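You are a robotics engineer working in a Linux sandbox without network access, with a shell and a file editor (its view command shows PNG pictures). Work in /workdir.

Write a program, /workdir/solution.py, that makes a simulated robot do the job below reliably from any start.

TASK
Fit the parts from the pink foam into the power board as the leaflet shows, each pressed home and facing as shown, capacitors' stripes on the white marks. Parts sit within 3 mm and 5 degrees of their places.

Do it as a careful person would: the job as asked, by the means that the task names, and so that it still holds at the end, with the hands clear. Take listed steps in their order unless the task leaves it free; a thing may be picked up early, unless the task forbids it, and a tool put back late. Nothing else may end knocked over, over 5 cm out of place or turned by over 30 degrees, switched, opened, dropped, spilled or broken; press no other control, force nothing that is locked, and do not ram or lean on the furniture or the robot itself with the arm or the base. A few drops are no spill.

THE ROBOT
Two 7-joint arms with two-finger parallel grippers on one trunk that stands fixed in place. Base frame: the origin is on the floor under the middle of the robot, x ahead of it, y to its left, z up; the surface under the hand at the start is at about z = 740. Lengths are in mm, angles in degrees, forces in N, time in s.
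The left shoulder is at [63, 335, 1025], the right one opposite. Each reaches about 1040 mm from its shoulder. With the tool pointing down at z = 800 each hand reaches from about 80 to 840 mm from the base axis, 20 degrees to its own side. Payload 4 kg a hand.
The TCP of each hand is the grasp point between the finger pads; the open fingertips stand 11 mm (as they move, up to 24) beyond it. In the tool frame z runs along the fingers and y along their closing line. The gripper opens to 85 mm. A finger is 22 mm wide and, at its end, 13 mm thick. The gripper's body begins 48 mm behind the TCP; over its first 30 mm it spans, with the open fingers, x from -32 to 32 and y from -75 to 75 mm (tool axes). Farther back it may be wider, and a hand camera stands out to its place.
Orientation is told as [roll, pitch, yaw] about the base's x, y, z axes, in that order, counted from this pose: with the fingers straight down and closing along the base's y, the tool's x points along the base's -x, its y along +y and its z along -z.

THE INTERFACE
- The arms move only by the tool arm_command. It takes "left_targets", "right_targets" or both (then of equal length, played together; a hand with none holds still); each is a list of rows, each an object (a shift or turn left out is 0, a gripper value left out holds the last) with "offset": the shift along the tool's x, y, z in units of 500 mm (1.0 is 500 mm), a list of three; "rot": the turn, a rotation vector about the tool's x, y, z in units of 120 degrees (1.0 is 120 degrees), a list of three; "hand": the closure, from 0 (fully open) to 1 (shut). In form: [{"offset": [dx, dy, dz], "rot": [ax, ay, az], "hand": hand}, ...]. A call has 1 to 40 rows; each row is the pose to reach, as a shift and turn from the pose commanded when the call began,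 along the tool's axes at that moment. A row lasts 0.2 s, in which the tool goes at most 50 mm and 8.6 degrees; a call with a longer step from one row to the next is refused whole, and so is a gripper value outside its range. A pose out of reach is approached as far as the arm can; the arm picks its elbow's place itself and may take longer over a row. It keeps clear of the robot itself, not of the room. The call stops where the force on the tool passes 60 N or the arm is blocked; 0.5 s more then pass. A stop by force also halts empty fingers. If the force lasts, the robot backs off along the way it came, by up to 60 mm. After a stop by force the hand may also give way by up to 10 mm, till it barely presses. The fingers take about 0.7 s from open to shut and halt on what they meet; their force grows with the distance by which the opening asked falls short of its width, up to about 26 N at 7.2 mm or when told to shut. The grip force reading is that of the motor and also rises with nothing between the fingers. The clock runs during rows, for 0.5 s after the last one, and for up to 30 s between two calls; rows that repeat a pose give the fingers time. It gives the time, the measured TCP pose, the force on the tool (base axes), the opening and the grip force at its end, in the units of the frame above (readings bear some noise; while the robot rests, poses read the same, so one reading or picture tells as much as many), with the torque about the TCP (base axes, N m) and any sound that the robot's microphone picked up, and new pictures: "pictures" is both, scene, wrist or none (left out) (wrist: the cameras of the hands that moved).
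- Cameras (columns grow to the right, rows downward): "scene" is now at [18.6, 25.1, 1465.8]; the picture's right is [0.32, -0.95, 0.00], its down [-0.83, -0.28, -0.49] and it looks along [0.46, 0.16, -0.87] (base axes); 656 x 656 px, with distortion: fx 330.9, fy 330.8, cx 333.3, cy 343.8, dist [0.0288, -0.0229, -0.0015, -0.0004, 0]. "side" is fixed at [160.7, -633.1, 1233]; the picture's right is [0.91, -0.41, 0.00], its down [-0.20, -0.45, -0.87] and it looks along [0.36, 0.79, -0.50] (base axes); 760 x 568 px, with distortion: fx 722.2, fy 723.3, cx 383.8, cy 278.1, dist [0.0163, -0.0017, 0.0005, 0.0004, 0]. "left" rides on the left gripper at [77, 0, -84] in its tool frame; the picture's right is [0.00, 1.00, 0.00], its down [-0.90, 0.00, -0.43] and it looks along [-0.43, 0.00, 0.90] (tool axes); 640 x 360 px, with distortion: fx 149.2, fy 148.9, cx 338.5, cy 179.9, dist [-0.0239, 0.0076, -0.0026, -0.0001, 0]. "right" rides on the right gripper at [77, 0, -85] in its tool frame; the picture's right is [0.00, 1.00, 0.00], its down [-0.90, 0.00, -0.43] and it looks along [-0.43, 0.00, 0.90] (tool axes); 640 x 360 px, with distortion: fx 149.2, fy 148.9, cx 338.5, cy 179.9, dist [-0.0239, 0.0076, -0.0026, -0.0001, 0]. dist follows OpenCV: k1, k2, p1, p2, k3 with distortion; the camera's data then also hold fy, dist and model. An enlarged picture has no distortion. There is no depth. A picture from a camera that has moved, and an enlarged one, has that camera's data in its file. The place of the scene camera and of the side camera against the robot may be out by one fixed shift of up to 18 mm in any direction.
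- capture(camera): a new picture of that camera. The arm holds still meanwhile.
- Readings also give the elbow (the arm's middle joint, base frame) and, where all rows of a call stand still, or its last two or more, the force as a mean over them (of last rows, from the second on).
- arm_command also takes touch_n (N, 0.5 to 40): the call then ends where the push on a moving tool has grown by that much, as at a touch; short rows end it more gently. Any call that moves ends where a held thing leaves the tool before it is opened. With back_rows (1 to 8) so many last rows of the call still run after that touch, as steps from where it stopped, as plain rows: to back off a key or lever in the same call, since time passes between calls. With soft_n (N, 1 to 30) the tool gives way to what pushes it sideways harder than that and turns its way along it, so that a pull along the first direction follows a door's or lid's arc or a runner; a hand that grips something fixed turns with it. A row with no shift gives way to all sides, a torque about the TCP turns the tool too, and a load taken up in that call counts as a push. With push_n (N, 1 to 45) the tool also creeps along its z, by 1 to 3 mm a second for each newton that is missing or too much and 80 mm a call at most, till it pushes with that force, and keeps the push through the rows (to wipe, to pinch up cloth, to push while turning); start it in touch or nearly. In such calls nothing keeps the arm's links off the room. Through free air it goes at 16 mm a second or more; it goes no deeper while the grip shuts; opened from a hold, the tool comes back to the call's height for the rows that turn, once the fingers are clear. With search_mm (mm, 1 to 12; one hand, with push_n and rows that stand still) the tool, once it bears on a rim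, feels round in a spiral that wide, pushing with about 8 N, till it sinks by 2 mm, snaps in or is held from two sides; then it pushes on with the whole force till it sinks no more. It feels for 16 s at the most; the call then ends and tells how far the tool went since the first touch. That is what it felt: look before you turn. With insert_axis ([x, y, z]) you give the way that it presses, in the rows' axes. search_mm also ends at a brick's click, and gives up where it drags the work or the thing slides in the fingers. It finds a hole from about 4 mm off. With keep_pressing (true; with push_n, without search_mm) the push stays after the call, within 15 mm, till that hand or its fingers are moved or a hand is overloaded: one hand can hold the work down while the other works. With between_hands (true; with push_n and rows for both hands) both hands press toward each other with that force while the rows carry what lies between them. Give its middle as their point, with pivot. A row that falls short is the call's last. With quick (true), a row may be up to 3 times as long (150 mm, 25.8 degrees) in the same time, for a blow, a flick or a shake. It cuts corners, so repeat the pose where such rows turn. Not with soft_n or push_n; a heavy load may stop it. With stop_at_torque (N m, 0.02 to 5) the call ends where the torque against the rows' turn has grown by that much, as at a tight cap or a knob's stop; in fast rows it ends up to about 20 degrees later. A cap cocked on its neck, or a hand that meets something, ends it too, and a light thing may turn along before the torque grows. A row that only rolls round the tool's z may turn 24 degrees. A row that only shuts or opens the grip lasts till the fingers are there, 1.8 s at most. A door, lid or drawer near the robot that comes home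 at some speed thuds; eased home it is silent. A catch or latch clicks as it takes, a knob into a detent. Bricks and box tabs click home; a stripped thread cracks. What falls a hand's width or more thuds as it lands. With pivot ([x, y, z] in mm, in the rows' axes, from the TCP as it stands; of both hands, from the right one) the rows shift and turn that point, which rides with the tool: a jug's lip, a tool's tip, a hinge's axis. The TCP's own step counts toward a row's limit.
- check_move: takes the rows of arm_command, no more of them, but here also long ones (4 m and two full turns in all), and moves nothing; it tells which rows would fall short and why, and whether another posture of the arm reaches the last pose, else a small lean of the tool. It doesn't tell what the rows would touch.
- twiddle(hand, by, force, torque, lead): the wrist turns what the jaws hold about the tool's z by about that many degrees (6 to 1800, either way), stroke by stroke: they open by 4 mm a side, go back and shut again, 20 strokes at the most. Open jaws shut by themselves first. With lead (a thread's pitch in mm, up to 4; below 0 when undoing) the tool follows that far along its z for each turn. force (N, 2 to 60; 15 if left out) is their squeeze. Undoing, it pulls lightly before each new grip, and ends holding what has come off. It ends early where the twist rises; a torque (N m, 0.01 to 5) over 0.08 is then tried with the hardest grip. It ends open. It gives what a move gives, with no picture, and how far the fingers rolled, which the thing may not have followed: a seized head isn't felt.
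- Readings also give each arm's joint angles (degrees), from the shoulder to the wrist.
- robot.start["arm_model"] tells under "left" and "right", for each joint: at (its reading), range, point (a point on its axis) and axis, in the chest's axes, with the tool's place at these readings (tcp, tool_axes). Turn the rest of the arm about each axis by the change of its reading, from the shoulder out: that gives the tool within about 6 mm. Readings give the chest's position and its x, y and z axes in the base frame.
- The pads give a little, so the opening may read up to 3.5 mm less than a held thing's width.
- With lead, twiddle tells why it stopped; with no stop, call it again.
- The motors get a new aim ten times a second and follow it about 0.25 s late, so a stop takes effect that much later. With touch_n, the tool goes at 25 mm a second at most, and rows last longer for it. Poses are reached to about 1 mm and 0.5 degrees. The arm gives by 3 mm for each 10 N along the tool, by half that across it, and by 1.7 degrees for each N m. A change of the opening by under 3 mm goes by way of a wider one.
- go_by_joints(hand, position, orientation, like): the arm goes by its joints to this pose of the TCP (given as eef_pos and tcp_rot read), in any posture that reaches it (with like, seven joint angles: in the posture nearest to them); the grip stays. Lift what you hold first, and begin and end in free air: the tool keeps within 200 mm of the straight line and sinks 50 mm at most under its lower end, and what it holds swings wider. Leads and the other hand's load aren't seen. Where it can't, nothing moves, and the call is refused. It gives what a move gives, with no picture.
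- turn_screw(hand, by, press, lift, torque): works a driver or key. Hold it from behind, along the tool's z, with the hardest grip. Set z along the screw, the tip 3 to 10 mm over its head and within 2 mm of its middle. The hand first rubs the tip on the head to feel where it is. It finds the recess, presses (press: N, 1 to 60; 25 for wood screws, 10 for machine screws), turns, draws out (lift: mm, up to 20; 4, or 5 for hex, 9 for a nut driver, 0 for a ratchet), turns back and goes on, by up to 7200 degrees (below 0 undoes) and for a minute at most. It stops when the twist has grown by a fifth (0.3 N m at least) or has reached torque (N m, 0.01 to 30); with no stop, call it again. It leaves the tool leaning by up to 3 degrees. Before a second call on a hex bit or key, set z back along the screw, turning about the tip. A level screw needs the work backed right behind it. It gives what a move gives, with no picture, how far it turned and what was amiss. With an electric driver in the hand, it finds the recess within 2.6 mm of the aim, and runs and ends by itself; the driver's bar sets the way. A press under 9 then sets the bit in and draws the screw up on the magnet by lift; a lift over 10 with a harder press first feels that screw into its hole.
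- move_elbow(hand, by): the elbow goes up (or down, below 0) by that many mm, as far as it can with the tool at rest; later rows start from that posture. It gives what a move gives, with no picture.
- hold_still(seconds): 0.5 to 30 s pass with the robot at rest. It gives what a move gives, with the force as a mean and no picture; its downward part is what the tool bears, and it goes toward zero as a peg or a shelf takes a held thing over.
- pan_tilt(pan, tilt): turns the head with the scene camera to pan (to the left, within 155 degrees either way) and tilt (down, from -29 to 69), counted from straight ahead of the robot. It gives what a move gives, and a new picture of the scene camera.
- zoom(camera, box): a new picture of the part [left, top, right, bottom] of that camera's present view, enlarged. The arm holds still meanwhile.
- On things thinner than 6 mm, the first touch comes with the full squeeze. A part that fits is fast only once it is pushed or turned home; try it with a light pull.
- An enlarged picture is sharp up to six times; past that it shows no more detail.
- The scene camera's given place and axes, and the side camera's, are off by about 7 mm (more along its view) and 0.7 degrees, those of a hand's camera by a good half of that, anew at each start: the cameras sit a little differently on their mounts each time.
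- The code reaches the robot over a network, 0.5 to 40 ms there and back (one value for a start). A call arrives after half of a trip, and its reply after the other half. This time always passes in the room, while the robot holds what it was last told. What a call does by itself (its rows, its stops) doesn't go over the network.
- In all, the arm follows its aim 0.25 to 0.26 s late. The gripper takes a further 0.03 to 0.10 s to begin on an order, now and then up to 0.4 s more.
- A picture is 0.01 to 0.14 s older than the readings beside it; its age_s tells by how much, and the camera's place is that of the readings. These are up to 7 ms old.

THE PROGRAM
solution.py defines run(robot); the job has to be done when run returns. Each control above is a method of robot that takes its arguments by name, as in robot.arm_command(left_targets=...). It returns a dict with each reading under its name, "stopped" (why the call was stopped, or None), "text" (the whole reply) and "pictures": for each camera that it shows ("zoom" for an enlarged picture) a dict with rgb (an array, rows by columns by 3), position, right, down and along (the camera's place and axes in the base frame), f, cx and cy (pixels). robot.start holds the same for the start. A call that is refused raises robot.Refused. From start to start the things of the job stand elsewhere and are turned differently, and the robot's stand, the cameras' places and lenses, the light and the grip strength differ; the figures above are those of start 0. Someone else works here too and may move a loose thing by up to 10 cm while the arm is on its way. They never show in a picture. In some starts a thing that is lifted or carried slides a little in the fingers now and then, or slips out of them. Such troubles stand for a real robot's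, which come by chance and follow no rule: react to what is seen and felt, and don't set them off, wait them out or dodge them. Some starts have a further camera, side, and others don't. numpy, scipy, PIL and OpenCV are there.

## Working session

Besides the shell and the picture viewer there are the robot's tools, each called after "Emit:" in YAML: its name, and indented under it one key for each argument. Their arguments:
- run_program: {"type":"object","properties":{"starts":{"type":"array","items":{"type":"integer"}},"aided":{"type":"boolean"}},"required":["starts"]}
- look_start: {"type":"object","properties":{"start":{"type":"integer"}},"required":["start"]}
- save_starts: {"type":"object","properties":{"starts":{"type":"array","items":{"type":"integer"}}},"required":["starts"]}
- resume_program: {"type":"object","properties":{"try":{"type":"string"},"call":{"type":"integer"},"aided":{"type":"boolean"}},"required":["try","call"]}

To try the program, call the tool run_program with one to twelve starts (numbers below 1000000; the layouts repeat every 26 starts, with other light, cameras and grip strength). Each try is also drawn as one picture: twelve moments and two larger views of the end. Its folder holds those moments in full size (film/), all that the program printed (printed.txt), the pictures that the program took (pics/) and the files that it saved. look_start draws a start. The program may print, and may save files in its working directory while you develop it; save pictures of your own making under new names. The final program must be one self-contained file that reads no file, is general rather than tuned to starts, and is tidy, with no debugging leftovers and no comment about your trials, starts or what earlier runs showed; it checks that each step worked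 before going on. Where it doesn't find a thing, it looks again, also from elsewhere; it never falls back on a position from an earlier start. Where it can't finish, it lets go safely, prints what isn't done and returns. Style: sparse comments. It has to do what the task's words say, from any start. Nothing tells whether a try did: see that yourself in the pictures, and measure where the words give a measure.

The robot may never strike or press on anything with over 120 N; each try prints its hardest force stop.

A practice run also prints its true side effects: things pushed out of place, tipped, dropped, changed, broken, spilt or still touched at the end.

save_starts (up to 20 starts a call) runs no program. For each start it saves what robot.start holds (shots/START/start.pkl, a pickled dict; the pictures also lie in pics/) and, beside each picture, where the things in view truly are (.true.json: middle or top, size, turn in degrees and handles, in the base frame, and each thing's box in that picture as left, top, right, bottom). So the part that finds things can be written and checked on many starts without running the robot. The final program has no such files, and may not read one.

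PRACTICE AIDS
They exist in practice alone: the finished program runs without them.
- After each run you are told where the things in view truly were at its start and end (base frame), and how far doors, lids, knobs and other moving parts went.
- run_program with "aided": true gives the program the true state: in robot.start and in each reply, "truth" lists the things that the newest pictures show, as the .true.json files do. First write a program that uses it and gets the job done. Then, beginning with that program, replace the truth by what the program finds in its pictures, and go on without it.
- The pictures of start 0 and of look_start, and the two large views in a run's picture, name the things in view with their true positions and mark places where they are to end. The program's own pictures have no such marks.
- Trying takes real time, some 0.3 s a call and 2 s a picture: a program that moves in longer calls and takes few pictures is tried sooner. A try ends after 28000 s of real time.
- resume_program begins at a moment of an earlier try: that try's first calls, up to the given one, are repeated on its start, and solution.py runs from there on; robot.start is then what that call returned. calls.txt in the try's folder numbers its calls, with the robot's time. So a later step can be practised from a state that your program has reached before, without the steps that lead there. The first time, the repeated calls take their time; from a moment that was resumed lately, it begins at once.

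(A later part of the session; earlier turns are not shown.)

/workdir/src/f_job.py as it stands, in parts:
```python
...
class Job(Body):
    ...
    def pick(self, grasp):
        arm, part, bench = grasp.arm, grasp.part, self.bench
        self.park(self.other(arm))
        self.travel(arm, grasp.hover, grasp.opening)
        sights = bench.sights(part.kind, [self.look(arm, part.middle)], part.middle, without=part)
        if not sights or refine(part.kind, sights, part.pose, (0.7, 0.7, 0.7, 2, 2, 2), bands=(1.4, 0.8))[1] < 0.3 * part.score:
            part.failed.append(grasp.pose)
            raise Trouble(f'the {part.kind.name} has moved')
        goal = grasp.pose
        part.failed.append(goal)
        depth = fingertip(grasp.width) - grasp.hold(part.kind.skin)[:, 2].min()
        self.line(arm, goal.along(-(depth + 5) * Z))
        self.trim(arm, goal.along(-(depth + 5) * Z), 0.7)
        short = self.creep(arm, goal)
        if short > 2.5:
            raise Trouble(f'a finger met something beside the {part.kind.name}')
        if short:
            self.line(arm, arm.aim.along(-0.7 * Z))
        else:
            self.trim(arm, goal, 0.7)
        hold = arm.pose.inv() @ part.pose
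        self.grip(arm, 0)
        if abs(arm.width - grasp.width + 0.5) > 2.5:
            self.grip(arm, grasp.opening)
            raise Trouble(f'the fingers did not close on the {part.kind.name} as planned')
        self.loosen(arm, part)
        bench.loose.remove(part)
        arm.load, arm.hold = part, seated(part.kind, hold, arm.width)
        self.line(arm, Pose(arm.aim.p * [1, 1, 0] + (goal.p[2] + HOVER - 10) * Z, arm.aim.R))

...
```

Emit:
run_program:
  starts: [0,5,9,11,12,13,14,17,18,21,23,25]
  aided: true

```text
start 0: the program ran to its end; ended at 1924 s after 1369 calls; force stops 0; side effects: none; picture: runs/023_start0/film.png
truly, at the start (base frame, mm): bare power board middle [434.0, 380.0, 755.0], turned -143.0 degrees; mains connector middle [585.0, 54.0, 745.0], turned -49.0 degrees; output connector middle [291.0, 69.0, 745.0], turned -157.0 degrees; mains capacitor middle [356.0, -155.0, 759.0], turned -28.0 degrees; mains capacitor middle [554.0, 177.0, 745.0], turned -67.0 degrees; film capacitor middle [310.0, -204.0, 744.0], turned 28.0 degrees; relay middle [593.0, -47.0, 747.0], turned -101.0 degrees; rectifier middle [443.0, 5.0, 760.0], turned -90.0 degrees; electrolytic capacitor middle [520.0, 30.0, 761.0], turned -90.0 degrees; electrolytic capacitor middle [449.0, 145.0, 747.0], turned 79.0 degrees; electrolytic capacitor middle [266.0, 24.0, 748.0], turned 142.0 degrees; electrolytic capacitor middle [307.0, 140.0, 748.0], turned 120.0 degrees; electrolytic capacitor middle [485.0, 166.0, 748.0], turned 96.0 degrees; line choke middle [301.0, -5.0, 749.0], turned -80.0 degrees; line choke middle [366.0, -200.0, 749.0], turned 36.0 degrees; standby transformer middle [551.0, -53.0, 751.0], turned 56.0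 degrees
truly, at the end (base frame, mm): bare power board middle [434.0, 380.0, 755.0], turned -143.0 degrees; mains connector middle [480.0, 492.0, 773.0], turned 37.0 degrees; output connector middle [363.0, 303.0, 773.0], turned -143.0 degrees; mains capacitor middle [448.0, 468.0, 776.0], turned 37.0 degrees; mains capacitor middle [525.0, 423.0, 776.0], turned 37.0 degrees; film capacitor middle [463.0, 427.0, 775.0], turned 37.0 degrees; relay middle [412.0, 441.0, 777.0], turned -143.0 degrees; rectifier middle [511.0, 361.0, 777.0], turned -143.0 degrees; electrolytic capacitor middle [316.0, 369.0, 778.0], turned -143.0 degrees; electrolytic capacitor middle [343.0, 390.0, 778.0], turned -143.0 degrees; electrolytic capacitor middle [394.0, 325.0, 780.0], turned -143.0 degrees; electrolytic capacitor middle [370.0, 357.0, 780.0], turned -143.0 degrees; electrolytic capacitor middle [340.0, 335.0, 780.0], turned -143.0 degrees; line choke middle [550.0, 389.0, 779.0], turned -143.0 degrees; line choke middle [501.0, 455.0, 779.0], turned -143.0 degrees; standby transformer middle [375.0, 414.0, 777.0], turned -143.0 degrees
all parts are fitted

start 5: the program ran to its end; ended at 934 s after 752 calls; force stops 0; side effects: none; picture: runs/023_start5/film.png
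truly, at the start (base frame, mm): bare power board middle [455.0, 186.0, 755.0], turned -84.0 degrees; mains connector middle [611.0, -235.0, 745.0], turned 23.0 degrees; output connector middle [315.0, 17.0, 745.0], turned -22.0 degrees; mains capacitor middle [585.0, -164.0, 745.0], turned -143.0 degrees; mains capacitor middle [591.0, -67.0, 745.0], turned 15.0 degrees; film capacitor middle [513.0, -380.0, 744.0], turned -72.0 degrees; relay middle [310.0, -371.0, 747.0], turned 141.0 degrees; rectifier middle [443.0, -145.0, 760.0], turned -90.0 degrees; electrolytic capacitor middle [280.0, -244.0, 747.0], turned 136.0 degrees; electrolytic capacitor middle [536.0, -167.0, 746.0], turned -156.0 degrees; electrolytic capacitor middle [402.0, 21.0, 748.0], turned -77.0 degrees; electrolytic capacitor middle [274.0, 64.0, 748.0], turned 54.0 degrees; electrolytic capacitor middle [546.0, -10.0, 748.0], turned 141.0 degrees; line choke middle [283.0, -175.0, 749.0], turned 26.0 degrees; line choke middle [456.0, -9.0, 749.0], turned 163.0 degrees; standby transformer middle [386.0, -308.0, 760.0], turned 72.0 degrees
truly, at the end (base frame, mm): bare power board middle [455.0, 186.0, 755.0], turned -84.0 degrees; mains connector middle [611.0, -235.0, 745.0], turned 23.0 degrees; output connector middle [485.0, 85.0, 773.0], turned -84.0 degrees; mains capacitor middle [585.0, -164.0, 745.0], turned -143.0 degrees; mains capacitor middle [591.0, -67.0, 745.0], turned 15.0 degrees; film capacitor middle [513.0, -380.0, 744.0], turned -72.0 degrees; relay middle [310.0, -371.0, 747.0], turned 141.0 degrees; rectifier middle [443.0, -145.0, 760.0], turned -90.0 degrees; electrolytic capacitor middle [280.0, -244.0, 747.0], turned 136.0 degrees; electrolytic capacitor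 middle [536.0, -167.0, 746.0], turned -156.0 degrees; electrolytic capacitor middle [402.0, 21.0, 748.0], turned -77.0 degrees; electrolytic capacitor middle [274.0, 64.0, 748.0], turned 54.0 degrees; electrolytic capacitor middle [546.0, -10.0, 748.0], turned 141.0 degrees; line choke middle [283.0, -175.0, 749.0], turned 26.0 degrees; line choke middle [456.0, -9.0, 749.0], turned 163.0 degrees; standby transformer middle [386.0, -308.0, 760.0], turned 72.0 degrees

start 9: the program ran to its end; ended at 2292 s after 1597 calls; force stops 0; side effects: none; picture: runs/023_start9/film.png
truly, at the start (base frame, mm): bare power board middle [661.0, 229.0, 755.0], turned -72.0 degrees; mains connector middle [478.0, -227.0, 745.0], turned -31.0 degrees; output connector middle [549.0, 28.0, 745.0], turned 81.0 degrees; mains capacitor middle [775.0, -73.0, 745.0], turned -112.0 degrees; mains capacitor middle [486.0, -11.0, 745.0], turned -150.0 degrees; film capacitor middle [509.0, -197.0, 744.0], turned 89.0 degrees; relay middle [541.0, -409.0, 747.0], turned -80.0 degrees; rectifier middle [643.0, -145.0, 760.0], turned -90.0 degrees; electrolytic capacitor middle [489.0, -93.0, 746.0], turned -14.0 degrees; electrolytic capacitor middle [472.0, -82.0, 746.0], turned 160.0 degrees; electrolytic capacitor middle [474.0, -204.0, 748.0], turned 56.0 degrees; electrolytic capacitor middle [590.0, -19.0, 748.0], turned 5.0 degrees; electrolytic capacitor middle [745.0, -269.0, 748.0], turned -136.0 degrees; line choke middle [727.0, -204.0, 763.0], turned -162.0 degrees; line choke middle [742.0, 34.0, 749.0], turned -78.0 degrees; standby transformer middle [525.0, 35.0, 751.0], turned -68.0 degrees
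truly, at the end (base frame, mm): bare power board middle [661.0, 229.0, 755.0], turned -72.0 degrees; mains connector middle [571.0, 308.0, 773.0], turned 108.0 degrees; output connector middle [712.0, 136.0, 773.0], turned 108.0 degrees; mains capacitor middle [583.0, 271.0, 776.0], turned -72.0 degrees; mains capacitor middle [651.0, 328.0, 776.0], turned -72.0 degrees; film capacitor middle [627.0, 270.0, 775.0], turned 108.0 degrees; relay middle [597.0, 227.0, 777.0], turned 108.0 degrees; rectifier middle [705.0, 295.0, 777.0], turned -72.0 degrees; electrolytic capacitor middle [623.0, 145.0, 778.0], turned -72.0 degrees; electrolytic capacitor middle [634.0, 113.0, 778.0], turned -72.0 degrees; electrolytic capacitor middle [663.0, 160.0, 780.0], turned -72.0 degrees; electrolytic capacitor middle [674.0, 126.0, 780.0], turned -72.0 degrees; electrolytic capacitor middle [701.0, 173.0, 780.0], turned -72.0 degrees; line choke middle [690.0, 341.0, 780.0], turned -72.0 degrees; line choke middle [612.0, 316.0, 779.0], turned 108.0 degrees; standby transformer middle [611.0, 184.0, 777.0], turned -72.0 degrees
all parts are fitted

start 11: the program ran to its end; ended at 2055 s after 1438 calls; force stops 0; side effects: none; picture: runs/023_start11/film.png
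truly, at the start (base frame, mm): bare power board middle [353.0, 250.0, 755.0], turned -107.0 degrees; mains connector middle [353.0, -244.0, 757.0], turned -114.0 degrees; output connector middle [545.0, -105.0, 745.0], turned -126.0 degrees; mains capacitor middle [542.0, -31.0, 745.0], turned 62.0 degrees; mains capacitor middle [244.0, -154.0, 745.0], turned -83.0 degrees; film capacitor middle [288.0, -309.0, 744.0], turned -19.0 degrees; relay middle [358.0, 60.0, 747.0], turned 107.0 degrees; rectifier middle [393.0, -95.0, 760.0], turned -90.0 degrees; electrolytic capacitor middle [265.0, 43.0, 746.0], turned -148.0 degrees; electrolytic capacitor middle [508.0, -241.0, 746.0], turned -94.0 degrees; electrolytic capacitor middle [490.0, 34.0, 748.0], turned 154.0 degrees; electrolytic capacitor middle [229.0, -240.0, 748.0], turned 2.0 degrees; electrolytic capacitor middle [489.0, -16.0, 748.0], turned 92.0 degrees; line choke middle [235.0, -84.0, 749.0], turned -81.0 degrees; line choke middle [346.0, 17.0, 764.0], turned 152.0 degrees; standby transformer middle [234.0, -40.0, 751.0], turned 157.0 degrees
truly, at the end (base frame, mm): bare power board middle [353.0, 250.0, 755.0], turned -107.0 degrees; mains connector middle [323.0, 367.0, 773.0], turned 73.0 degrees; output connector middle [342.0, 145.0, 773.0], turned -107.0 degrees; mains capacitor middle [312.0, 329.0, 776.0], turned -107.0 degrees; mains capacitor middle [400.0, 338.0, 776.0], turned 73.0 degrees; film capacitor middle [348.0, 304.0, 775.0], turned 73.0 degrees; relay middle [299.0, 286.0, 777.0], turned -107.0 degrees; rectifier middle [427.0, 280.0, 777.0], turned 73.0 degrees; electrolytic capacitor middle [274.0, 203.0, 778.0], turned -107.0 degrees; electrolytic capacitor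 middle [264.0, 170.0, 778.0], turned -107.0 degrees; electrolytic capacitor middle [304.0, 158.0, 780.0], turned -107.0 degrees; electrolytic capacitor middle [315.0, 193.0, 780.0], turned -107.0 degrees; electrolytic capacitor middle [353.0, 181.0, 780.0], turned -107.0 degrees; line choke middle [362.0, 350.0, 779.0], turned 73.0 degrees; line choke middle [441.0, 326.0, 779.0], turned 73.0 degrees; standby transformer middle [285.0, 242.0, 777.0], turned -107.0 degrees
all parts are fitted

start 12: the program ran to its end; ended at 1478 s after 1124 calls; force stops 0; side effects: none; picture: runs/023_start12/film.png
truly, at the start (base frame, mm): bare power board middle [486.0, 295.0, 755.0], turned 161.0 degrees; mains connector middle [548.0, -271.0, 745.0], turned -47.0 degrees; output connector middle [310.0, -122.0, 745.0], turned 74.0 degrees; mains capacitor middle [501.0, -293.0, 745.0], turned -173.0 degrees; mains capacitor middle [391.0, -326.0, 745.0], turned -138.0 degrees; film capacitor middle [397.0, 96.0, 744.0], turned 39.0 degrees; relay middle [573.0, -223.0, 760.0], turned 118.0 degrees; rectifier middle [493.0, -95.0, 760.0], turned -90.0 degrees; electrolytic capacitor middle [352.0, 85.0, 746.0], turned -167.0 degrees; electrolytic capacitor middle [617.0, -234.0, 746.0], turned 157.0 degrees; electrolytic capacitor middle [343.0, -237.0, 748.0], turned -79.0 degrees; electrolytic capacitor middle [313.0, -49.0, 748.0], turned 85.0 degrees; electrolytic capacitor middle [499.0, -335.0, 748.0], turned -89.0 degrees; line choke middle [641.0, 81.0, 749.0], turned 36.0 degrees; line choke middle [522.0, 57.0, 749.0], turned -29.0 degrees; standby transformer middle [592.0, -26.0, 751.0], turned 66.0 degrees
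truly, at the end (base frame, mm): bare power board middle [486.0, 295.0, 755.0], turned 161.0 degrees; mains connector middle [604.0, 320.0, 774.0], turned -19.0 degrees; output connector middle [382.0, 309.0, 774.0], turned -19.0 degrees; mains capacitor middle [567.0, 333.0, 776.0], turned 161.0 degrees; mains capacitor middle [573.0, 244.0, 776.0], turned 161.0 degrees; film capacitor middle [540.0, 298.0, 775.0], turned 161.0 degrees; relay middle [523.0, 348.0, 777.0], turned 161.0 degrees; rectifier middle [514.0, 220.0, 777.0], turned -19.0 degrees; electrolytic capacitor middle [410.0, 386.0, 778.0], turned 161.0 degrees; electrolytic capacitor middle [442.0, 375.0, 778.0], turned 161.0 degrees; electrolytic capacitor middle [430.0, 335.0, 780.0], turned 161.0 degrees; electrolytic capacitor middle [418.0, 297.0, 780.0], turned 161.0 degrees; electrolytic capacitor middle [396.0, 346.0, 780.0], turned 161.0 degrees; line choke middle [559.0, 205.0, 779.0], turned -19.0 degrees; line choke middle [586.0, 282.0, 780.0], turned -19.0 degrees; standby transformer middle [480.0, 363.0, 777.0], turned 161.0 degrees
all parts are fitted

start 13: the program ran to its end; ended at 1581 s after 1210 calls; force stops 0; side effects: none; picture: runs/023_start13/film.png
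truly, at the start (base frame, mm): bare power board middle [420.0, 337.0, 755.0], turned -90.0 degrees; mains connector middle [314.0, -14.0, 745.0], turned 177.0 degrees; output connector middle [527.0, -99.0, 756.0], turned 28.0 degrees; mains capacitor middle [288.0, 34.0, 745.0], turned 175.0 degrees; mains capacitor middle [317.0, -221.0, 745.0], turned 169.0 degrees; film capacitor middle [564.0, -155.0, 744.0], turned -134.0 degrees; relay middle [266.0, -105.0, 747.0], turned 123.0 degrees; rectifier middle [443.0, 5.0, 760.0], turned -90.0 degrees; electrolytic capacitor middle [589.0, 245.0, 747.0], turned 18.0 degrees; electrolytic capacitor middle [373.0, 152.0, 747.0], turned 52.0 degrees; electrolytic capacitor middle [576.0, -190.0, 748.0], turned -85.0 degrees; electrolytic capacitor middle [542.0, -67.0, 748.0], turned -151.0 degrees; electrolytic capacitor middle [557.0, 5.0, 748.0], turned 10.0 degrees; line choke middle [465.0, 170.0, 749.0], turned 52.0 degrees; line choke middle [277.0, 61.0, 754.0], turned 84.0 degrees; standby transformer middle [524.0, 168.0, 751.0], turned 55.0 degrees
truly, at the end (base frame, mm): bare power board middle [420.0, 337.0, 755.0], turned -90.0 degrees; mains connector middle [358.0, 439.0, 773.0], turned -90.0 degrees; output connector middle [441.0, 234.0, 774.0], turned 90.0 degrees; mains capacitor middle [440.0, 435.0, 776.0], turned 90.0 degrees; mains capacitor middle [358.0, 401.0, 776.0], turned 90.0 degrees; film capacitor middle [400.0, 387.0, 775.0], turned 90.0 degrees; relay middle [358.0, 355.0, 777.0], turned -90.0 degrees; rectifier middle [482.0, 387.0, 777.0], turned -90.0 degrees; electrolytic capacitor middle [359.0, 235.0, 778.0], turned -90.0 degrees; electrolytic capacitor middle [359.0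, 268.0, 778.0], turned -90.0 degrees; electrolytic capacitor middle [401.0, 271.0, 780.0], turned -90.0 degrees; electrolytic capacitor middle [401.0, 234.0, 780.0], turned -90.0 degrees; electrolytic capacitor middle [441.0, 271.0, 780.0], turned -90.0 degrees; line choke middle [400.0, 435.0, 779.0], turned -90.0 degrees; line choke middle [482.0, 435.0, 779.0], turned -90.0 degrees; standby transformer middle [359.0, 308.0, 777.0], turned -90.0 degrees
all parts are fitted

start 14: the program ran to its end; ended at 2154 s after 1513 calls; force stops 0; side effects: none; picture: runs/023_start14/film.png
truly, at the start (base frame, mm): bare power board middle [493.0, 188.0, 755.0], turned -1.0 degrees; mains connector middle [453.0, -16.0, 757.0], turned 114.0 degrees; output connector middle [613.0, 66.0, 745.0], turned 19.0 degrees; mains capacitor middle [335.0, -28.0, 745.0], turned -114.0 degrees; mains capacitor middle [619.0, -103.0, 745.0], turned 118.0 degrees; film capacitor middle [322.0, -216.0, 744.0], turned 76.0 degrees; relay middle [602.0, -151.0, 747.0], turned 78.0 degrees; rectifier middle [493.0, -45.0, 760.0], turned -90.0 degrees; electrolytic capacitor middle [348.0, 47.0, 746.0], turned -90.0 degrees; electrolytic capacitor middle [330.0, -251.0, 746.0], turned 96.0 degrees; electrolytic capacitor middle [463.0, -256.0, 748.0], turned -172.0 degrees; electrolytic capacitor middle [359.0, -95.0, 748.0], turned 13.0 degrees; electrolytic capacitor middle [334.0, -292.0, 748.0], turned 75.0 degrees; line choke middle [417.0, -249.0, 753.0], turned -138.0 degrees; line choke middle [617.0, -37.0, 749.0], turned 55.0 degrees; standby transformer middle [593.0, -6.0, 751.0], turned 67.0 degrees
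truly, at the end (base frame, mm): bare power board middle [493.0, 188.0, 755.0], turned -1.0 degrees; mains connector middle [389.0, 128.0, 773.0], turned -1.0 degrees; output connector middle [598.0, 205.0, 773.0], turned 179.0 degrees; mains capacitor middle [428.0, 127.0, 776.0], turned -1.0 degrees; mains capacitor middle [396.0, 210.0, 776.0], turned 179.0 degrees; film capacitor middle [443.0, 169.0, 775.0], turned 179.0 degrees; relay middle [474.0, 126.0, 777.0], turned -1.0 degrees; rectifier middle [445.0, 251.0, 777.0], turned -1.0 degrees; electrolytic capacitor middle [594.0, 123.0, 778.0], turned -1.0 degrees; electrolytic capacitor middle [560.0, 124.0, 778.0], turned -1.0 degrees; electrolytic capacitor middle [595.0, 165.0, 780.0], turned -1.0 degrees; electrolytic capacitor middle [559.0, 166.0, 780.0], turned -1.0 degrees; electrolytic capacitor middle [560.0, 206.0, 780.0], turned -1.0 degrees; line choke middle [397.0, 252.0, 780.0], turned -1.0 degrees; line choke middle [395.0, 170.0, 779.0], turned 179.0 degrees; standby transformer middle [520.0, 125.0, 777.0], turned -1.0 degrees
all parts are fitted

start 17: the program ran to its end; ended at 1101 s after 865 calls; force stops 0; side effects: none; picture: runs/023_start17/film.png
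truly, at the start (base frame, mm): bare power board middle [417.0, 298.0, 755.0], turned -90.0 degrees; mains connector middle [277.0, -125.0, 745.0], turned -44.0 degrees; output connector middle [542.0, -167.0, 745.0], turned 74.0 degrees; mains capacitor middle [403.0, 37.0, 759.0], turned -81.0 degrees; mains capacitor middle [589.0, -214.0, 745.0], turned -98.0 degrees; film capacitor middle [288.0, -67.0, 744.0], turned 136.0 degrees; relay middle [476.0, 91.0, 747.0], turned 126.0 degrees; rectifier middle [443.0, -45.0, 760.0], turned -90.0 degrees; electrolytic capacitor middle [541.0, 105.0, 747.0], turned -78.0 degrees; electrolytic capacitor middle [279.0, 70.0, 747.0], turned 74.0 degrees; electrolytic capacitor middle [575.0, 9.0, 748.0], turned 89.0 degrees; electrolytic capacitor middle [444.0, -248.0, 748.0], turned -93.0 degrees; electrolytic capacitor middle [586.0, 114.0, 748.0], turned 18.0 degrees; line choke middle [575.0, -62.0, 749.0], turned 151.0 degrees; line choke middle [303.0, -13.0, 749.0], turned -87.0 degrees; standby transformer middle [262.0, 145.0, 751.0], turned 119.0 degrees
truly, at the end (base frame, mm): bare power board middle [417.0, 298.0, 755.0], turned -90.0 degrees; mains connector middle [355.0, 401.0, 773.0], turned -90.0 degrees; output connector middle [437.0, 193.0, 773.0], turned -90.0 degrees; mains capacitor middle [489.0, 27.0, 759.0], turned -104.0 degrees; mains capacitor middle [355.0, 362.0, 776.0], turned -90.0 degrees; film capacitor middle [397.0, 348.0, 775.0], turned 90.0 degrees; relay middle [476.0, 91.0, 747.0], turned 126.0 degrees; rectifier middle [493.0, -64.0, 760.0], turned -114.0 degrees; electrolytic capacitor middle [541.0, 105.0, 747.0], turned -78.0 degrees; electrolytic capacitor middle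 [279.0, 70.0, 747.0], turned 74.0 degrees; electrolytic capacitor middle [638.0, -12.0, 748.0], turned 125.0 degrees; electrolytic capacitor middle [444.0, -248.0, 748.0], turned -93.0 degrees; electrolytic capacitor middle [586.0, 114.0, 748.0], turned 18.0 degrees; line choke middle [629.0, -95.0, 749.0], turned 159.0 degrees; line choke middle [303.0, -13.0, 749.0], turned -87.0 degrees; standby transformer middle [262.0, 145.0, 751.0], turned 119.0 degrees

start 18: the program ran to its end; ended at 2088 s after 1566 calls; force stops 0; side effects: none; picture: runs/023_start18/film.png
truly, at the start (base frame, mm): bare power board middle [423.0, 250.0, 755.0], turned -90.0 degrees; mains connector middle [444.0, -262.0, 745.0], turned 10.0 degrees; output connector middle [304.0, -250.0, 745.0], turned -41.0 degrees; mains capacitor middle [591.0, 219.0, 745.0], turned -146.0 degrees; mains capacitor middle [407.0, -230.0, 745.0], turned 109.0 degrees; film capacitor middle [489.0, -284.0, 744.0], turned -98.0 degrees; relay middle [345.0, -252.0, 747.0], turned 95.0 degrees; rectifier middle [443.0, -45.0, 760.0], turned -90.0 degrees; electrolytic capacitor middle [446.0, -227.0, 746.0], turned 165.0 degrees; electrolytic capacitor middle [579.0, -65.0, 746.0], turned 43.0 degrees; electrolytic capacitor middle [280.0, 173.0, 748.0], turned -174.0 degrees; electrolytic capacitor middle [256.0, -162.0, 748.0], turned 64.0 degrees; electrolytic capacitor middle [608.0, -121.0, 748.0], turned 123.0 degrees; line choke middle [277.0, -81.0, 753.0], turned -80.0 degrees; line choke middle [399.0, 84.0, 749.0], turned 94.0 degrees; standby transformer middle [599.0, -195.0, 751.0], turned -30.0 degrees
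truly, at the end (base frame, mm): bare power board middle [423.0, 250.0, 755.0], turned -90.0 degrees; mains connector middle [361.0, 353.0, 773.0], turned -90.0 degrees; output connector middle [443.0, 147.0, 773.0], turned -90.0 degrees; mains capacitor middle [443.0, 348.0, 776.0], turned 90.0 degrees; mains capacitor middle [361.0, 314.0, 776.0], turned -90.0 degrees; film capacitor middle [403.0, 300.0, 775.0], turned 90.0 degrees; relay middle [361.0, 268.0, 777.0], turned -90.0 degrees; rectifier middle [485.0, 300.0, 777.0], turned -90.0 degrees; electrolytic capacitor middle [361.0, 182.0, 778.0], turned -90.0 degrees; electrolytic capacitor middle [361.0, 148.0, 778.0], turned -90.0 degrees; electrolytic capacitor middle [403.0, 148.0, 780.0], turned -90.0 degrees; electrolytic capacitor middle [403.0, 185.0, 780.0], turned -90.0 degrees; electrolytic capacitor middle [443.0, 184.0, 780.0], turned -90.0 degrees; line choke middle [403.0, 348.0, 779.0], turned -90.0 degrees; line choke middle [485.0, 348.0, 779.0], turned -90.0 degrees; standby transformer middle [361.0, 222.0, 777.0], turned -90.0 degrees

start 21: the program ran to its end; ended at 2079 s after 1485 calls; force stops 0; side effects: none; picture: runs/023_start21/film.png
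truly, at the start (base frame, mm): bare power board middle [440.0, 300.0, 755.0], turned -96.0 degrees; mains connector middle [522.0, -294.0, 745.0], turned 132.0 degrees; output connector middle [237.0, -167.0, 745.0], turned 14.0 degrees; mains capacitor middle [536.0, -30.0, 745.0], turned 149.0 degrees; mains capacitor middle [516.0, -112.0, 745.0], turned 20.0 degrees; film capacitor middle [291.0, 70.0, 744.0], turned 38.0 degrees; relay middle [219.0, -114.0, 747.0], turned 33.0 degrees; rectifier middle [393.0, -95.0, 760.0], turned -90.0 degrees; electrolytic capacitor middle [258.0, -228.0, 746.0], turned -89.0 degrees; electrolytic capacitor middle [231.0, -30.0, 746.0], turned 63.0 degrees; electrolytic capacitor middle [454.0, -265.0, 752.0], turned -6.0 degrees; electrolytic capacitor middle [385.0, -317.0, 748.0], turned 103.0 degrees; electrolytic capacitor middle [282.0, -310.0, 748.0], turned -44.0 degrees; line choke middle [308.0, -257.0, 762.0], turned 118.0 degrees; line choke middle [454.0, 44.0, 749.0], turned 25.0 degrees; standby transformer middle [248.0, 71.0, 751.0], turned -171.0 degrees
truly, at the end (base frame, mm): bare power board middle [440.0, 300.0, 755.0], turned -96.0 degrees; mains connector middle [389.0, 408.0, 773.0], turned -96.0 degrees; output connector middle [449.0, 195.0, 774.0], turned -96.0 degrees; mains capacitor middle [470.0, 395.0, 776.0], turned 84.0 degrees; mains capacitor middle [385.0, 370.0, 776.0], turned 84.0 degrees; film capacitor middle [425.0, 351.0, 775.0], turned 84.0 degrees; relay middle [380.0, 324.0, 777.0], turned -96.0 degrees; rectifier middle [507.0, 343.0, 777.0], turned -96.0 degrees; electrolytic capacitor middle [368.0, 205.0, 778.0], turned -96.0 degrees; electrolytic capacitor middle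 [371.0, 238.0, 778.0], turned -96.0 degrees; electrolytic capacitor middle [453.0, 232.0, 780.0], turned -96.0 degrees; electrolytic capacitor middle [413.0, 236.0, 780.0], turned -96.0 degrees; electrolytic capacitor middle [410.0, 200.0, 780.0], turned -96.0 degrees; line choke middle [430.0, 400.0, 779.0], turned 84.0 degrees; line choke middle [512.0, 391.0, 779.0], turned -96.0 degrees; standby transformer middle [375.0, 278.0, 777.0], turned -96.0 degrees
all parts are fitted

start 23: the program ran to its end; ended at 1996 s after 1407 calls; force stops 0; side effects: none; picture: runs/023_start23/film.png
truly, at the start (base frame, mm): bare power board middle [504.0, 301.0, 755.0], turned 98.0 degrees; mains connector middle [612.0, -245.0, 745.0], turned -105.0 degrees; output connector middle [650.0, -214.0, 745.0], turned -125.0 degrees; mains capacitor middle [366.0, 54.0, 745.0], turned -45.0 degrees; mains capacitor middle [443.0, -326.0, 745.0], turned 38.0 degrees; film capacitor middle [337.0, -218.0, 744.0], turned 88.0 degrees; relay middle [598.0, -11.0, 747.0], turned -153.0 degrees; rectifier middle [493.0, -95.0, 760.0], turned -90.0 degrees; electrolytic capacitor middle [443.0, -292.0, 746.0], turned -158.0 degrees; electrolytic capacitor middle [428.0, 51.0, 747.0], turned -103.0 degrees; electrolytic capacitor middle [482.0, -370.0, 748.0], turned -83.0 degrees; electrolytic capacitor middle [352.0, -311.0, 748.0], turned -151.0 degrees; electrolytic capacitor middle [344.0, -117.0, 748.0], turned -116.0 degrees; line choke middle [495.0, 37.0, 749.0], turned -163.0 degrees; line choke middle [617.0, -148.0, 749.0], turned 148.0 degrees; standby transformer middle [337.0, -17.0, 751.0], turned 177.0 degrees
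truly, at the end (base frame, mm): bare power board middle [504.0, 301.0, 755.0], turned 98.0 degrees; mains connector middle [580.0, 207.0, 773.0], turned -82.0 degrees; output connector middle [471.0, 400.0, 774.0], turned -82.0 degrees; mains capacitor middle [574.0, 246.0, 776.0], turned -82.0 degrees; mains capacitor middle [498.0, 201.0, 776.0], turned -82.0 degrees; film capacitor middle [531.0, 254.0, 775.0], turned -82.0 degrees; relay middle [568.0, 291.0, 777.0], turned 98.0 degrees; rectifier middle [450.0, 243.0, 777.0], turned 98.0 degrees; electrolytic capacitor middle [552.0, 410.0, 778.0], turned 98.0 degrees; electrolytic capacitor middle [557.0, 376.0, 778.0], turned 98.0 degrees; electrolytic capacitor middle [510.0, 404.0, 780.0], turned 98.0 degrees; electrolytic capacitor middle [476.0, 363.0, 780.0], turned 98.0 degrees; electrolytic capacitor middle [515.0, 368.0, 780.0], turned 98.0 degrees; line choke middle [538.0, 206.0, 780.0], turned -82.0 degrees; line choke middle [456.0, 195.0, 779.0], turned 98.0 degrees; standby transformer middle [562.0, 337.0, 777.0], turned 98.0 degrees
all parts are fitted

start 25: the program ran to its end; ended at 1522 s after 1165 calls; force stops 0; side effects: none; picture: runs/023_start25/film.png
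truly, at the start (base frame, mm): bare power board middle [465.0, 327.0, 755.0], turned 110.0 degrees; mains connector middle [573.0, -12.0, 745.0], turned 120.0 degrees; output connector middle [295.0, -81.0, 745.0], turned -65.0 degrees; mains capacitor middle [504.0, -320.0, 745.0], turned -126.0 degrees; mains capacitor middle [429.0, -310.0, 745.0], turned 174.0 degrees; film capacitor middle [334.0, -258.0, 744.0], turned -2.0 degrees; relay middle [567.0, -128.0, 747.0], turned 98.0 degrees; rectifier middle [443.0, -45.0, 760.0], turned -90.0 degrees; electrolytic capacitor middle [541.0, -82.0, 747.0], turned 126.0 degrees; electrolytic capacitor middle [409.0, -255.0, 746.0], turned -83.0 degrees; electrolytic capacitor middle [264.0, -145.0, 748.0], turned 96.0 degrees; electrolytic capacitor middle [583.0, 21.0, 748.0], turned 166.0 degrees; electrolytic capacitor middle [297.0, -205.0, 748.0], turned -176.0 degrees; line choke middle [487.0, 93.0, 749.0], turned 148.0 degrees; line choke middle [348.0, 145.0, 749.0], turned 53.0 degrees; standby transformer middle [292.0, 58.0, 751.0], turned -3.0 degrees
truly, at the end (base frame, mm): bare power board middle [465.0, 327.0, 755.0], turned 110.0 degrees; mains connector middle [558.0, 250.0, 774.0], turned -70.0 degrees; output connector middle [411.0, 419.0, 773.0], turned -70.0 degrees; mains capacitor middle [479.0, 228.0, 776.0], turned 110.0 degrees; mains capacitor middle [545.0, 288.0, 776.0], turned 110.0 degrees; film capacitor middle [500.0, 287.0, 775.0], turned 110.0 degrees; relay middle [529.0, 331.0, 777.0], turned -70.0 degrees; rectifier middle [423.0, 259.0, 777.0], turned 110.0 degrees; electrolytic capacitor middle [501.0, 412.0, 778.0], turned 110.0 degrees; electrolytic capacitor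 middle [489.0, 445.0, 778.0], turned 110.0 degrees; electrolytic capacitor middle [424.0, 383.0, 780.0], turned 110.0 degrees; electrolytic capacitor middle [450.0, 430.0, 780.0], turned 110.0 degrees; electrolytic capacitor middle [462.0, 396.0, 780.0], turned 110.0 degrees; line choke middle [517.0, 241.0, 779.0], turned -70.0 degrees; line choke middle [439.0, 214.0, 779.0], turned -70.0 degrees; standby transformer middle [514.0, 375.0, 777.0], turned 110.0 degrees
all parts are fitted
```

```bash
cd /workdir; for d in runs/023_start*; do cp $d/survey.pkl data/sv${d##*start}.pkl; done; python3 dev/story.py 023 | sed 's/ [A-Z0-9]*:gR[012]\.[0-9] in//g; s/ not close on the/ nc/; s/the fingers did/fd/' | cut -c1-330 | awk '{$1=$1};1' | tr '\n' ' ' | sed 's/== /\n\n== /g' | cut -c1-1900
```

```text
== 0 [stock19] CX:fL4.1 hold~ in BD:fL0.0 hold in C3:fL0.8 hold~ #484 !loosen the right arm was held up: stopped in row 2 (left hand): the held thing left the tool; t C3:mL3.4 C3:fL1.4 hold~ #616 !loosen the blue capacitor sticks fast #628 !inspect Lost the blue capacitor is not where it was seen [stock11] C3:mL3.4 C2:mL4.0 T1:fL1.1 #1122 !present a part slipped out of the fingers T1:fL0.8 in HS:mL3.1 | VERDICT 15 good of 15 fitted 19 | end clock 1923.8 real 3011 cpu 142 

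== 5 [stock19] #69 !inspect Lost the mains connector is not where it was seen [stock19] #122 !inspect Lost the mains connector is not where it was seen [stock19] #164 !inspect Lost the mains connector is out of reach [stock19] #216 !inspect Lost the mains connector is not where it was seen [stock19] #312 !inspect Lost the mains connector is out of reach [stock18] #354 !inspect Lost the mains connector is out of reach [stock18] #403 !inspect Lost the mains connector is out of reach [stock17] #446 !fetch Lost no mains connector was found [stock18] #498 !inspect Lost the mains connector is not where it was seen [stock18] #546 !inspect Lost the mains connector is not where it was seen [stock18] #595 !inspect Lost the mains connector is not where it was seen [stock18] #648 !inspect Lost the mains connector is not where it was seen [stock18] #702 !inspect Lost the mains connector is not where it was seen [stock18] | VERDICT 1 good of 15 fitted 1 AC[538. 173.1 -28.5]-73 CX[425.7 154.7 -31. ]-59 CX[329.8 170.8 -31. ]-81 C4[619. 18.5 -31.5]12 | end clock 933.8 real 1458 cpu 172 

== 9 [stock19] C4:mR3.5 CX:mR4.0 CX:gR1.1 #341 !insert a part slipped out of the fingers #351 !inspect Lost the mains capacitor is not where it was seen [stock15] CX:mL3.2 BD:fL1.1 hold in RY:mR5.6 C3:mL6.5 C2:mL3.1 C2:mR3.3 LF:mR4.8 hold~ T2:fL1.1 in T1:mR3.9 T1:fL0.0 in HS:gR1.0 #1319 !insert Lost the holes for the heat sink are not where they were seen [stock2] HS:gR1.1 #1401 !hand_over the taking hand did nc heat sink as planned C1:gR2.9 #1482 !hand_over a part slipped out of the fingers #1490 !inspect Lost the bulk capacitor is not where it was seen [stock1] | VERDICT 15 good of 15 fitted 19 | end clock 2292.2 real 3370 cpu 172 

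== 11 [stock19] AC:fL4.7 hold~ in C4:gL2.6 in #399 !inspect Lost the mains capacitor is not where it was seen [stock15] #440 !inspect Lost the mains capacitor is out of reach [stock15] BD:fL0.0 hold in RY:gL5.4 in C3:gL1.7 in C2:gL1.1 in C2:mL3.2 LF:gR2.4 #1018 !pick fd nc line choke as planned T2:gL1.6 in T1:fR0.6 in HS:gR0.2 #1268 !insert Lost the holes for the heat sink are not where they were seen [stock2] | VERDICT 15 good of 15 fitted 19 | end clock 2054.5 real 3205 cpu 143 

== 12 [stock19] AC:mR9.8 BD:fL0.0 hold in LF:gR0.5 #776 !hand_over the left arm found no way T2:gR1.3 #849 !pick fd nc standby transformer as planned T2:mL3.1 T1:fL0.0 in | VERDICT 15 good of 15 fitted 19 | end clock 1478.2 real 2538 cpu 105 

== 13 [stock19] AC:mL6.4 DC:fR1.5 hold~ in C4:gR3.5 in BD:fL0.0 hold in C3:gL1.6 in C2:mL4.6 T1:mR3.0 hold T1:fL0.0 hold in | VERDICT 15 good of 15 fitted 19 | end clock 1580.8 real 2586 cpu 100 

== 14 [stock16] AC:fL0.4 hold~ in #190 !inspect Lost the output connector is not where it was seen [stock14] #244 !inspect Lost the output connector is not where it was seen [stock14] #296 !inspect Lost the output connector is not where it was seen [stock15] #347 !inspect Lost the output connector is not where it was seen [stock12] #398 !inspect Lost the output connector is not where it was seen [stock18] C4:gR3.6 in BD:fL0.0 hold in C2:mL7.4 T2:gR1.6 #1185 !pick fd nc standby transformer as planned T2:mR3.1 T1:fR0.8 in HS:mL5.3 HS:fL0.0 hold in | VERDICT 15 good of 15 fitted 19 | end clock 2153.6 real 3508 cpu 267 

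== 17 [stock19] AC:gR1.5 #78 !pick fd nc mains connector as planned #88 !inspect Lost the mains connector is not where it was seen [stock19] CX:fL0.0 hold~ #328 !loosen the right arm was held up: stopped in row 2 (left hand): the held thing left the tool; t CX:fL0.1 hold~ #417 !loosen the right arm was held up: stopped in row 1 (left hand): the held thing left the tool; t CX:fL0.0 hold~ #456 !loosen the right arm was held up: stopped in row 1 (left hand): the held thing left the tool; t CX:fL0.1 hold~ #493 !loosen the right arm was held up: stopped in row 2 (left hand): the held thing left the tool; t [stock15] CX:fL0.3 hold~ #566 !loosen the left arm was held up: stopped in row 1 (left hand): the held thing left the tool; th #570 !fetch Lost the mains capacitor could not be taken [stock15] #613 !inspect Lost the mains capacitor is out of reach [stock14] #656 !fetch Lost no mains capacitor was found [stock14] #702 !fetch Lost no mains capacitor was found [stock15] CX:fL0.3 hold~ #774 !loosen the right arm was held up: stopped in row 2 (left hand): the held thing left the tool; t [stock15] CX:fL0.8 hold~ #853 !loosen the right arm was held up: stopped in row 1 (left hand): the held thing left the tool; t | VERDICT 4 good of 15 fitted 4 CX[335. 134. -17.]-14 RY[225. 121. -30.]36 BD[412. 14. -17.]-24 C3[ 91. 186. -30.5]12 | end clock 1100.7 real 1937 cpu 108 

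== 18 [stock19] DC:gL2.0 in CX:gR3.8 in CX:mL3.8 #293 !pick the mains capacitor has moved #306 !inspect Lost the mains capacitor is not where it was seen [stock15] CX:mL3.3 BD:fL0.0 hold in C3:mR3.4 C2:gL1.0 in T1:fL0.0 in HS:gR2.2 #1035 !pick fd nc heat sink as planned HS:gR0.2 #1077 !insert Lost the holes for the heat sink are not where they were seen [stock3] HS:gR0.4 MISS in HS:gR2.1 #1219 !pick fd nc heat sink as planned #1231 !inspect Lost the heat sink is not where it was seen [stock2] #1282 !inspect Lost the heat sink is not where it was seen [stock2] #1334 !inspect Lost the heat sink is not where it was seen [stock2] HS:mL9.9 #1403 !pick fd nc heat sink as planned #1406 !inspect Lost the heat sink is out of reach [stock2] #1457 !inspect Lost the heat sink is not where it was seen [stock2] HS:mL10.7 #1511 !pick the heat sink has moved #1513 !inspect Lost the heat sink is out of reach [stock2] | VERDICT 15 good of 15 fitted 17 | end clock 2088.4 real 3147 cpu 212 

== 21 [stock19] DC:gL2.7 in C4:mL3.3 BD:fL0.0 hold in RY:mL3.1 C3:mL3.3 C3:gR1.3 #519 !pick the blue capacitor has moved  #577 !inspect Lost the blue capacitor is not where it was seen [stock11] C2:mL4.6 C2:fL2.6 in LF:fL4.1 hold~ in T1:mR3.1 hold T1:fL0.0 hold in HS:gR0.2 #1158 !insert Lost the holes for the heat sink are not where they were seen [stock3] HS:gR0.2 #1313 !insert Lost the holes for the heat sink are not where they were seen [stock2] | VERDICT 15 good of 15 fitted 19 | end clock 2078.5 real 3383 cpu 159 

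== 23 [stock19] CX:mR3.0 BD:fL0.0 hold in RY:mL4.5 C2:gR0.6 #768 !insert a part slipped out of the fingers C2:mL3.1 LF:mL3.1 T1:mR3.1 T1:fL0.0 MISS in C1:gR0.1 MISS MISS MISS #1331 !fit the bulk capacitor did not go into its holes | VERDICT 15 good of 15 fitted 19 | end clock 1996.3 real 3151 cpu 123 

== 25 [stock19] AC:mL3.0 AC:gR1.5 #119 !hand_over the taking hand did nc mains connector as planned CX:mR3.0 BD:fL0.0 hold in LF:gR0.9 #755 !pick the line choke has moved  #816 !inspect Lost the line choke is not where it was seen [stock6] T1:fL0.0 in | VERDICT 15 good of 15 fitted 19 | end clock 1521.9 real 2450 cpu 112 
```

```bash
cd /workdir; awk -F'[# ]' '$2>=285 && $2<=570' runs/023_start17/events.txt | grep -v PRINT | cut -c1-150 | sed 's/ pull CX//; s/ other.*//' | awk '/^#[0-9]* +-?[0-9]/{printf "%s/%s/%s ", $2,$4,$6; next}{print}' | cut -c1-900
```

```text
#287  creep insert short 0.0 err [-0.5  0.5 -1.1]
#291  insert True left part at [-0.4 -0.1  0.7] the left tool went since the first touch: [0.3, 0.6, -5.1] heard: snap stopped in row 3 (left hand): i
#296  creep press short 5.6 err [ 0.6 -0.8  5.6]
#297 == fit 2 C4 DONE clock 355.9 cpu 43 q3 -0.7 -32.7
#304  fit inspect CX score 0.38 margin 0.04 mid [403.1  37.1 762.1] z [ 0.1  0.  10. ] d [ 0.   0.1 -0. ] [ -1.   -1.3 179.3] cpu 0.6
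#304 plan CX fit left cost 0.0 tilt 0 w 22.0/32 at [403.2  37.1 783.4]
#307  fit pick CX score 0.40 d [ 0.6 -0.4 -0.5] [-1.2 -0.5 -0.5]
#310  creep pick short 0.0 err [ 0.5  0.7 -0.8]
#317  creep hold_foam short 5.8 err [ 1.8 -1.4  5.9]
#318  hold True strength 8.0 force 16 gap 79
-0.15/783.7/22.1 1.77/786.6/22.0 0.94/789.7/22.0 1.52/792.3/22.0 -3.36/795.3/0.2 #328 TROUBLE in loosen Trouble the right arm was held up: stopped in row 2 (left hand): the held thing left the tool; the commanded pose is now the me
#340  fit inspect CX score 0.47 margin 0.05 mid [ 585.6 -214.3  745.9] z [-9.9  1.3 -0.2] d [-0.  -0.2 -0. ] [ 0.9 -0.1  0.5] cpu 0.5
#340 plan CX give right cost 1.2 tilt 1 w 22.0/32 at [ 596.2 -215.3  766.4]
#342  fit pick CX score 0.42 d [ 0.3  0.4 -0.2] [-0.9  0.3 -1. ]
#347  creep pick short 0.0 err [-0.9 -0.7 -1.1]
-0.09/772.4/21.9 #354  held right w 21.9 at [-2.1 -0.  20.3] z [-10.   0.   0.]
#358  fit measure CX score 0.37 margin 0.19 mid [406.1 -68.8 818.3] z [1.8 7.  6.9] d [ 0.4 -0.5  0.6] [-0.3  0.2 -1.1] cpu 0.3
#363  creep hand_over short 0.0 err [ 0.7  2.2 -0.2]
#368  held left w 11.1 at [-0. -0. 36.] z [  0.1   0.  -10. ]
#370  fit measure CX score 0.30 margin 0.17 mid [406.3 -69.2 818.5] z [1.9 7.1 6.8] d [ 0.1  0.4 -0. ] [ 0.1 -0.4 -0.1] cpu 0.4
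#373  dots 5 12 5
#373  holes True [-0.2  0.2  0. ]
#376  creep insert short 0.0 err [ 0.4 -1.   0.2]
#380  insert True left part at [0.1 0.5 0.9] the left tool went since the first touch: [1.5, -0.4, -5.5] heard: snap stopped in row 3 (left hand): it 
#385  creep press short 5.6 err [-0.1  0.5  5.6]
#386 == fit 3 CX DONE clock 481.1 cpu 48 q3 -3.7 -36.1
#393  fit inspect CX score 0.35 margin 0.03 mid [421.2  37.1 762. ] z [-0.3  0.1 10. ] d [-0.3 -0.6  0.1] [  3.4   7.  178.7] cpu 0.6
#393 plan CX fit left cost 0.1 tilt 2 w 22.0/32 at [420.5  37.2 783.3]
#395  fit pick CX score 0.36 d [ 0.1 -0.2 -0.2] [-1.6  0.3  0.6]
#400  creep pick short 0.0 err [ 0.2 -0.7 -1. ]
#406  creep hold_foam short 5.8 err [ 0.2 -1.   5.9]
#407  hold True strength 8.0 force 18 gap 79
-0.31/783.7/22.1 2.07/786.7/22.1 0.70/789.1/22.1 0.80/791.6/22.1 -2.02/794.9/0.1 #417 TROUBLE in loosen Trouble the right arm was held up: stopped in row 1 (left hand): the held thing left the tool; the commanded pose is now the me
#431  fit inspect CX score 0.32 margin 0.06 mid [437.5  36.1 762.2] z [-0.1 -0.  10. ] d [0.  2.2 0.3] [16.9 -0.3 -1.8] cpu 0.6
#431 plan CX fit left cost 0.0 tilt 1 w 22.0/32 at [437.3  36.  783.5]
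#433  fit pick CX score 0.37 d [-0.1 -0.3 -0.2] [-1.3 -0.6  0.7]
#435  creep pick short 0.0 err [-2.4 -0.4  1.7]
#445  creep hold_foam short 6.0 err [-0.8  0.2  6.1]
#446  hold True strength 7.8 force 12 gap 82
-0.06/783.4/21.8 2.80/786.5/21.8 1.38/788.8/21.8 0.82/791.0/21.8 -1.86/794.9/0.1 #456 TROUBLE in loosen Trouble the right arm was held up: stopped in row 1 (left hand): the held thing left the tool; the commanded pose is now the me
#469  fit inspect CX score 0.28 margin 0.04 mid [456.1  33.  762.4] z [-0.1 -0.1 10. ] d [ 0.1 -0.  -0. ] [-0.3 -1.2 -0.2] cpu 0.6
#469 plan CX fit left cost 0.1 tilt 1 w 11.0/21 at [455.9  32.8 783.9]
#471  fit pick CX score 0.38 d [-0.3 -0.3 -0.6] [-0.3 -0.1  0.1]
#476  creep pick short 0.0 err [-0.1  0.6  2.7]
#484  creep hold_foam short 5.9 err [-0.1 -2.8  5.9]
#485  hold True strength 8.0 force 18 gap 122
-3.57/786.1/10.9 -0.46/788.5/11.3 1.20/790.9/11.3 -2.56/794.8/0.4 #493 TROUBLE in loosen Trouble the right arm was held up: stopped in row 2 (left hand): the held thing left the tool; the commanded pose is now the me
#537 stock 15 foam [447.9 -72.5 753.2] [263.9 194.1] board [416.9 297.8 769.8] -90.2 table 740.0 T10.37[ 423 -162  767] C10.40[ 391 -288  755] LF0.44[
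#544  fit inspect CX score 0.36 margin 0.05 mid [454.2  35.  762.1] z [-0.2  0.  10. ] d [-0.1 -0.   0.1] [  -1.3   -0.4 -179.8] cpu 0.6
#544 plan CX fit left cost 0.3 tilt 1 w 11.0/21 at [453.8  35.  783.6]
#547  fit pick CX score 0.42 d [-0.3 -0.2 -0.4] [ 0.6 -0.2  0.1]
#550  creep pick short 0.0 err [-1.   0.3  0.3]
#557  creep hold_foam short 5.4 err [-0.7  0.5  5.4]
#558  hold True strength 8.0 force 19 gap 107
-3.57/785.5/10.8 -0.15/788.2/11.0 0.54/789.4/11.0 2.41/791.8/11.0 #566 TROUBLE in loosen Trouble the left arm was held up: stopped in row 1 (left hand): the held thing left the tool; the commanded pose is now the mea
#570 TROUBLE in fetch Lost the mains capacitor could not be taken
```

```bash
cd /workdir; for s in 0 9 11 13 14 21; do echo == $s; grep -E "pull|  hold |plan .*(fit|move)" runs/023_start$s/events.txt | awk '/pull/{if($4>0.45||p)printf "%s/%s ", $4,$6; p=($4>0.45); next} /hold/{printf "\n  %s %s ",$0,last; next} {last=$3}' | cut -c1-560; echo; done;  grep -h pull runs/023_start*/events.txt | awk '$4<0.45{n[$3]++; s[$3]+=$4; q[$3]+=$4*$4} END{for(k in n) printf "%s n%d %.2f sd %.2f; ",k,n[k],s[k]/n[k],sqrt(q[k]/n[k]-(s[k]/n[k])^2)}'
```

```text
== 0

  #251  hold True strength 5.4 force 16 gap 134 CX 5.73/784.9 5.62/785.0 5.41/785.1 4.55/785.2 3.93/785.5 5.87/786.2 4.80/786.5 3.89/786.4 5.76/786.9 -1.85/789.2 
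  #370  hold True strength 6.7 force 15 gap 85 BD 
  #476  hold True strength 8.0 force 14 gap 88 C3 0.49/787.9 0.71/790.0 0.32/793.2 
  #596  hold True strength 7.6 force 13 gap 86 C3 0.50/791.5 1.54/793.7 3.12/795.0 4.44/795.9 7.87/796.6 5.58/797.1 5.60/797.9 5.32/798.7 0.04/771.9 

== 9

  #492  hold True strength 6.3 force 14 gap 104 BD 
  #1034  hold True strength 5.2 force 9 gap 73 LF 5.12/781.7 5.04/782.0 3.61/782.3 5.22/782.8 4.29/783.2 3.62/783.4 5.72/783.8 5.01/784.3 4.11/784.6 3.02/784.8 5.62/785.5 -1.42/787.1 

== 11

  #85  hold True strength 4.0 force 12 gap 149 AC 5.42/787.0 5.49/787.1 4.69/786.5 0.90/786.4 1.51/787.1 7.12/789.1 5.98/788.2 5.01/787.5 5.17/787.5 4.62/787.0 3.09/787.0 3.32/787.1 2.91/787.1 5.40/787.4 3.78/787.3 3.43/787.3 3.39/787.4 3.24/787.4 5.57/787.7 5.24/787.7 3.21/787.6 3.16/787.7 3.17/787.7 5.54/788.0 3.89/787.9 3.37/787.9 3.30/788.0 2.94/788.0 3.01/788.1 5.68/788.3 3.86/788.2 3.32/788.3 3.15/788.3 2.96/788.4 5.29/788.6 3.88/788.5 3.29/788.6 3.24/788.6 5.48/788.8 3.84/788.8 3.44/788.8 3.35/788.9 3.13/788.9 2.91/789.0 2.77/789.0 2.42/789.1 5.61
  #569  hold True strength 6.7 force 20 gap 117 BD 

== 13

  #175  hold True strength 6.9 force 12 gap 81 DC 5.30/784.7 8.10/785.3 6.02/785.8 5.44/786.2 4.78/786.6 5.68/787.0 5.75/787.9 0.00/790.2 
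  #395  hold True strength 6.4 force 14 gap 93 BD 
  #960  hold True strength 7.6 force 14 gap 95 T1 
  #1002  hold True strength 4.7 force 13 gap 87 T1 

== 14

  #85  hold True strength 6.4 force 14 gap 111 AC 7.63/785.6 7.64/785.7 6.71/785.6 6.45/785.7 6.18/785.8 6.10/785.9 3.29/785.9 5.14/786.0 7.82/786.6 6.73/786.5 2.94/786.5 7.83/786.9 7.08/786.8 4.85/786.6 6.34/786.8 6.22/786.9 5.93/787.0 5.66/787.1 8.24/787.6 6.86/787.4 6.74/787.5 6.59/787.6 4.87/787.7 6.05/787.8 5.79/787.9 6.35/788.0 5.97/788.1 5.93/788.0 5.62/788.1 5.20/788.1 8.52/788.9 4.24/788.6 6.36/788.7 4.96/791.4 -0.06/791.4 
  #676  hold True strength 6.4 force 19 gap 119 BD 
  #1419  hold True strength 8.0 force 14 gap 85 HS 

== 21

  #366  hold True strength 7.6 force 17 gap 91 BD 
  #869  hold True strength 5.7 force 14 gap 180 LF 8.15/788.4 5.98/788.6 3.18/788.7 5.62/788.6 5.32/788.8 4.77/789.0 5.78/789.1 5.28/789.5 4.11/790.1 5.07/790.6 5.09/791.1 4.06/791.1 3.47/791.4 3.73/791.9 4.56/796.0 -0.02/795.4 
  #1047  hold True strength 7.8 force 14 gap 94 T1 
  #1088  hold True strength 5.5 force 16 gap 87 T1 

C2 n39 -0.04 sd 0.10; C3 n29 -0.07 sd 0.32; RY n13 0.01 sd 0.11; C4 n13 -0.01 sd 0.13; AC n20 -0.12 sd 0.54; T1 n27 -0.33 sd 0.35; LF n26 -0.06 sd 0.30; T2 n12 0.08 sd 0.08; BD n42 -0.01 sd 0.10; DC n14 -0.01 sd 0.10; C1 n11 -0.21 sd 0.11; HS n30 -0.14 sd 0.11; CX n44 -0.56 sd 1.05; 
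```

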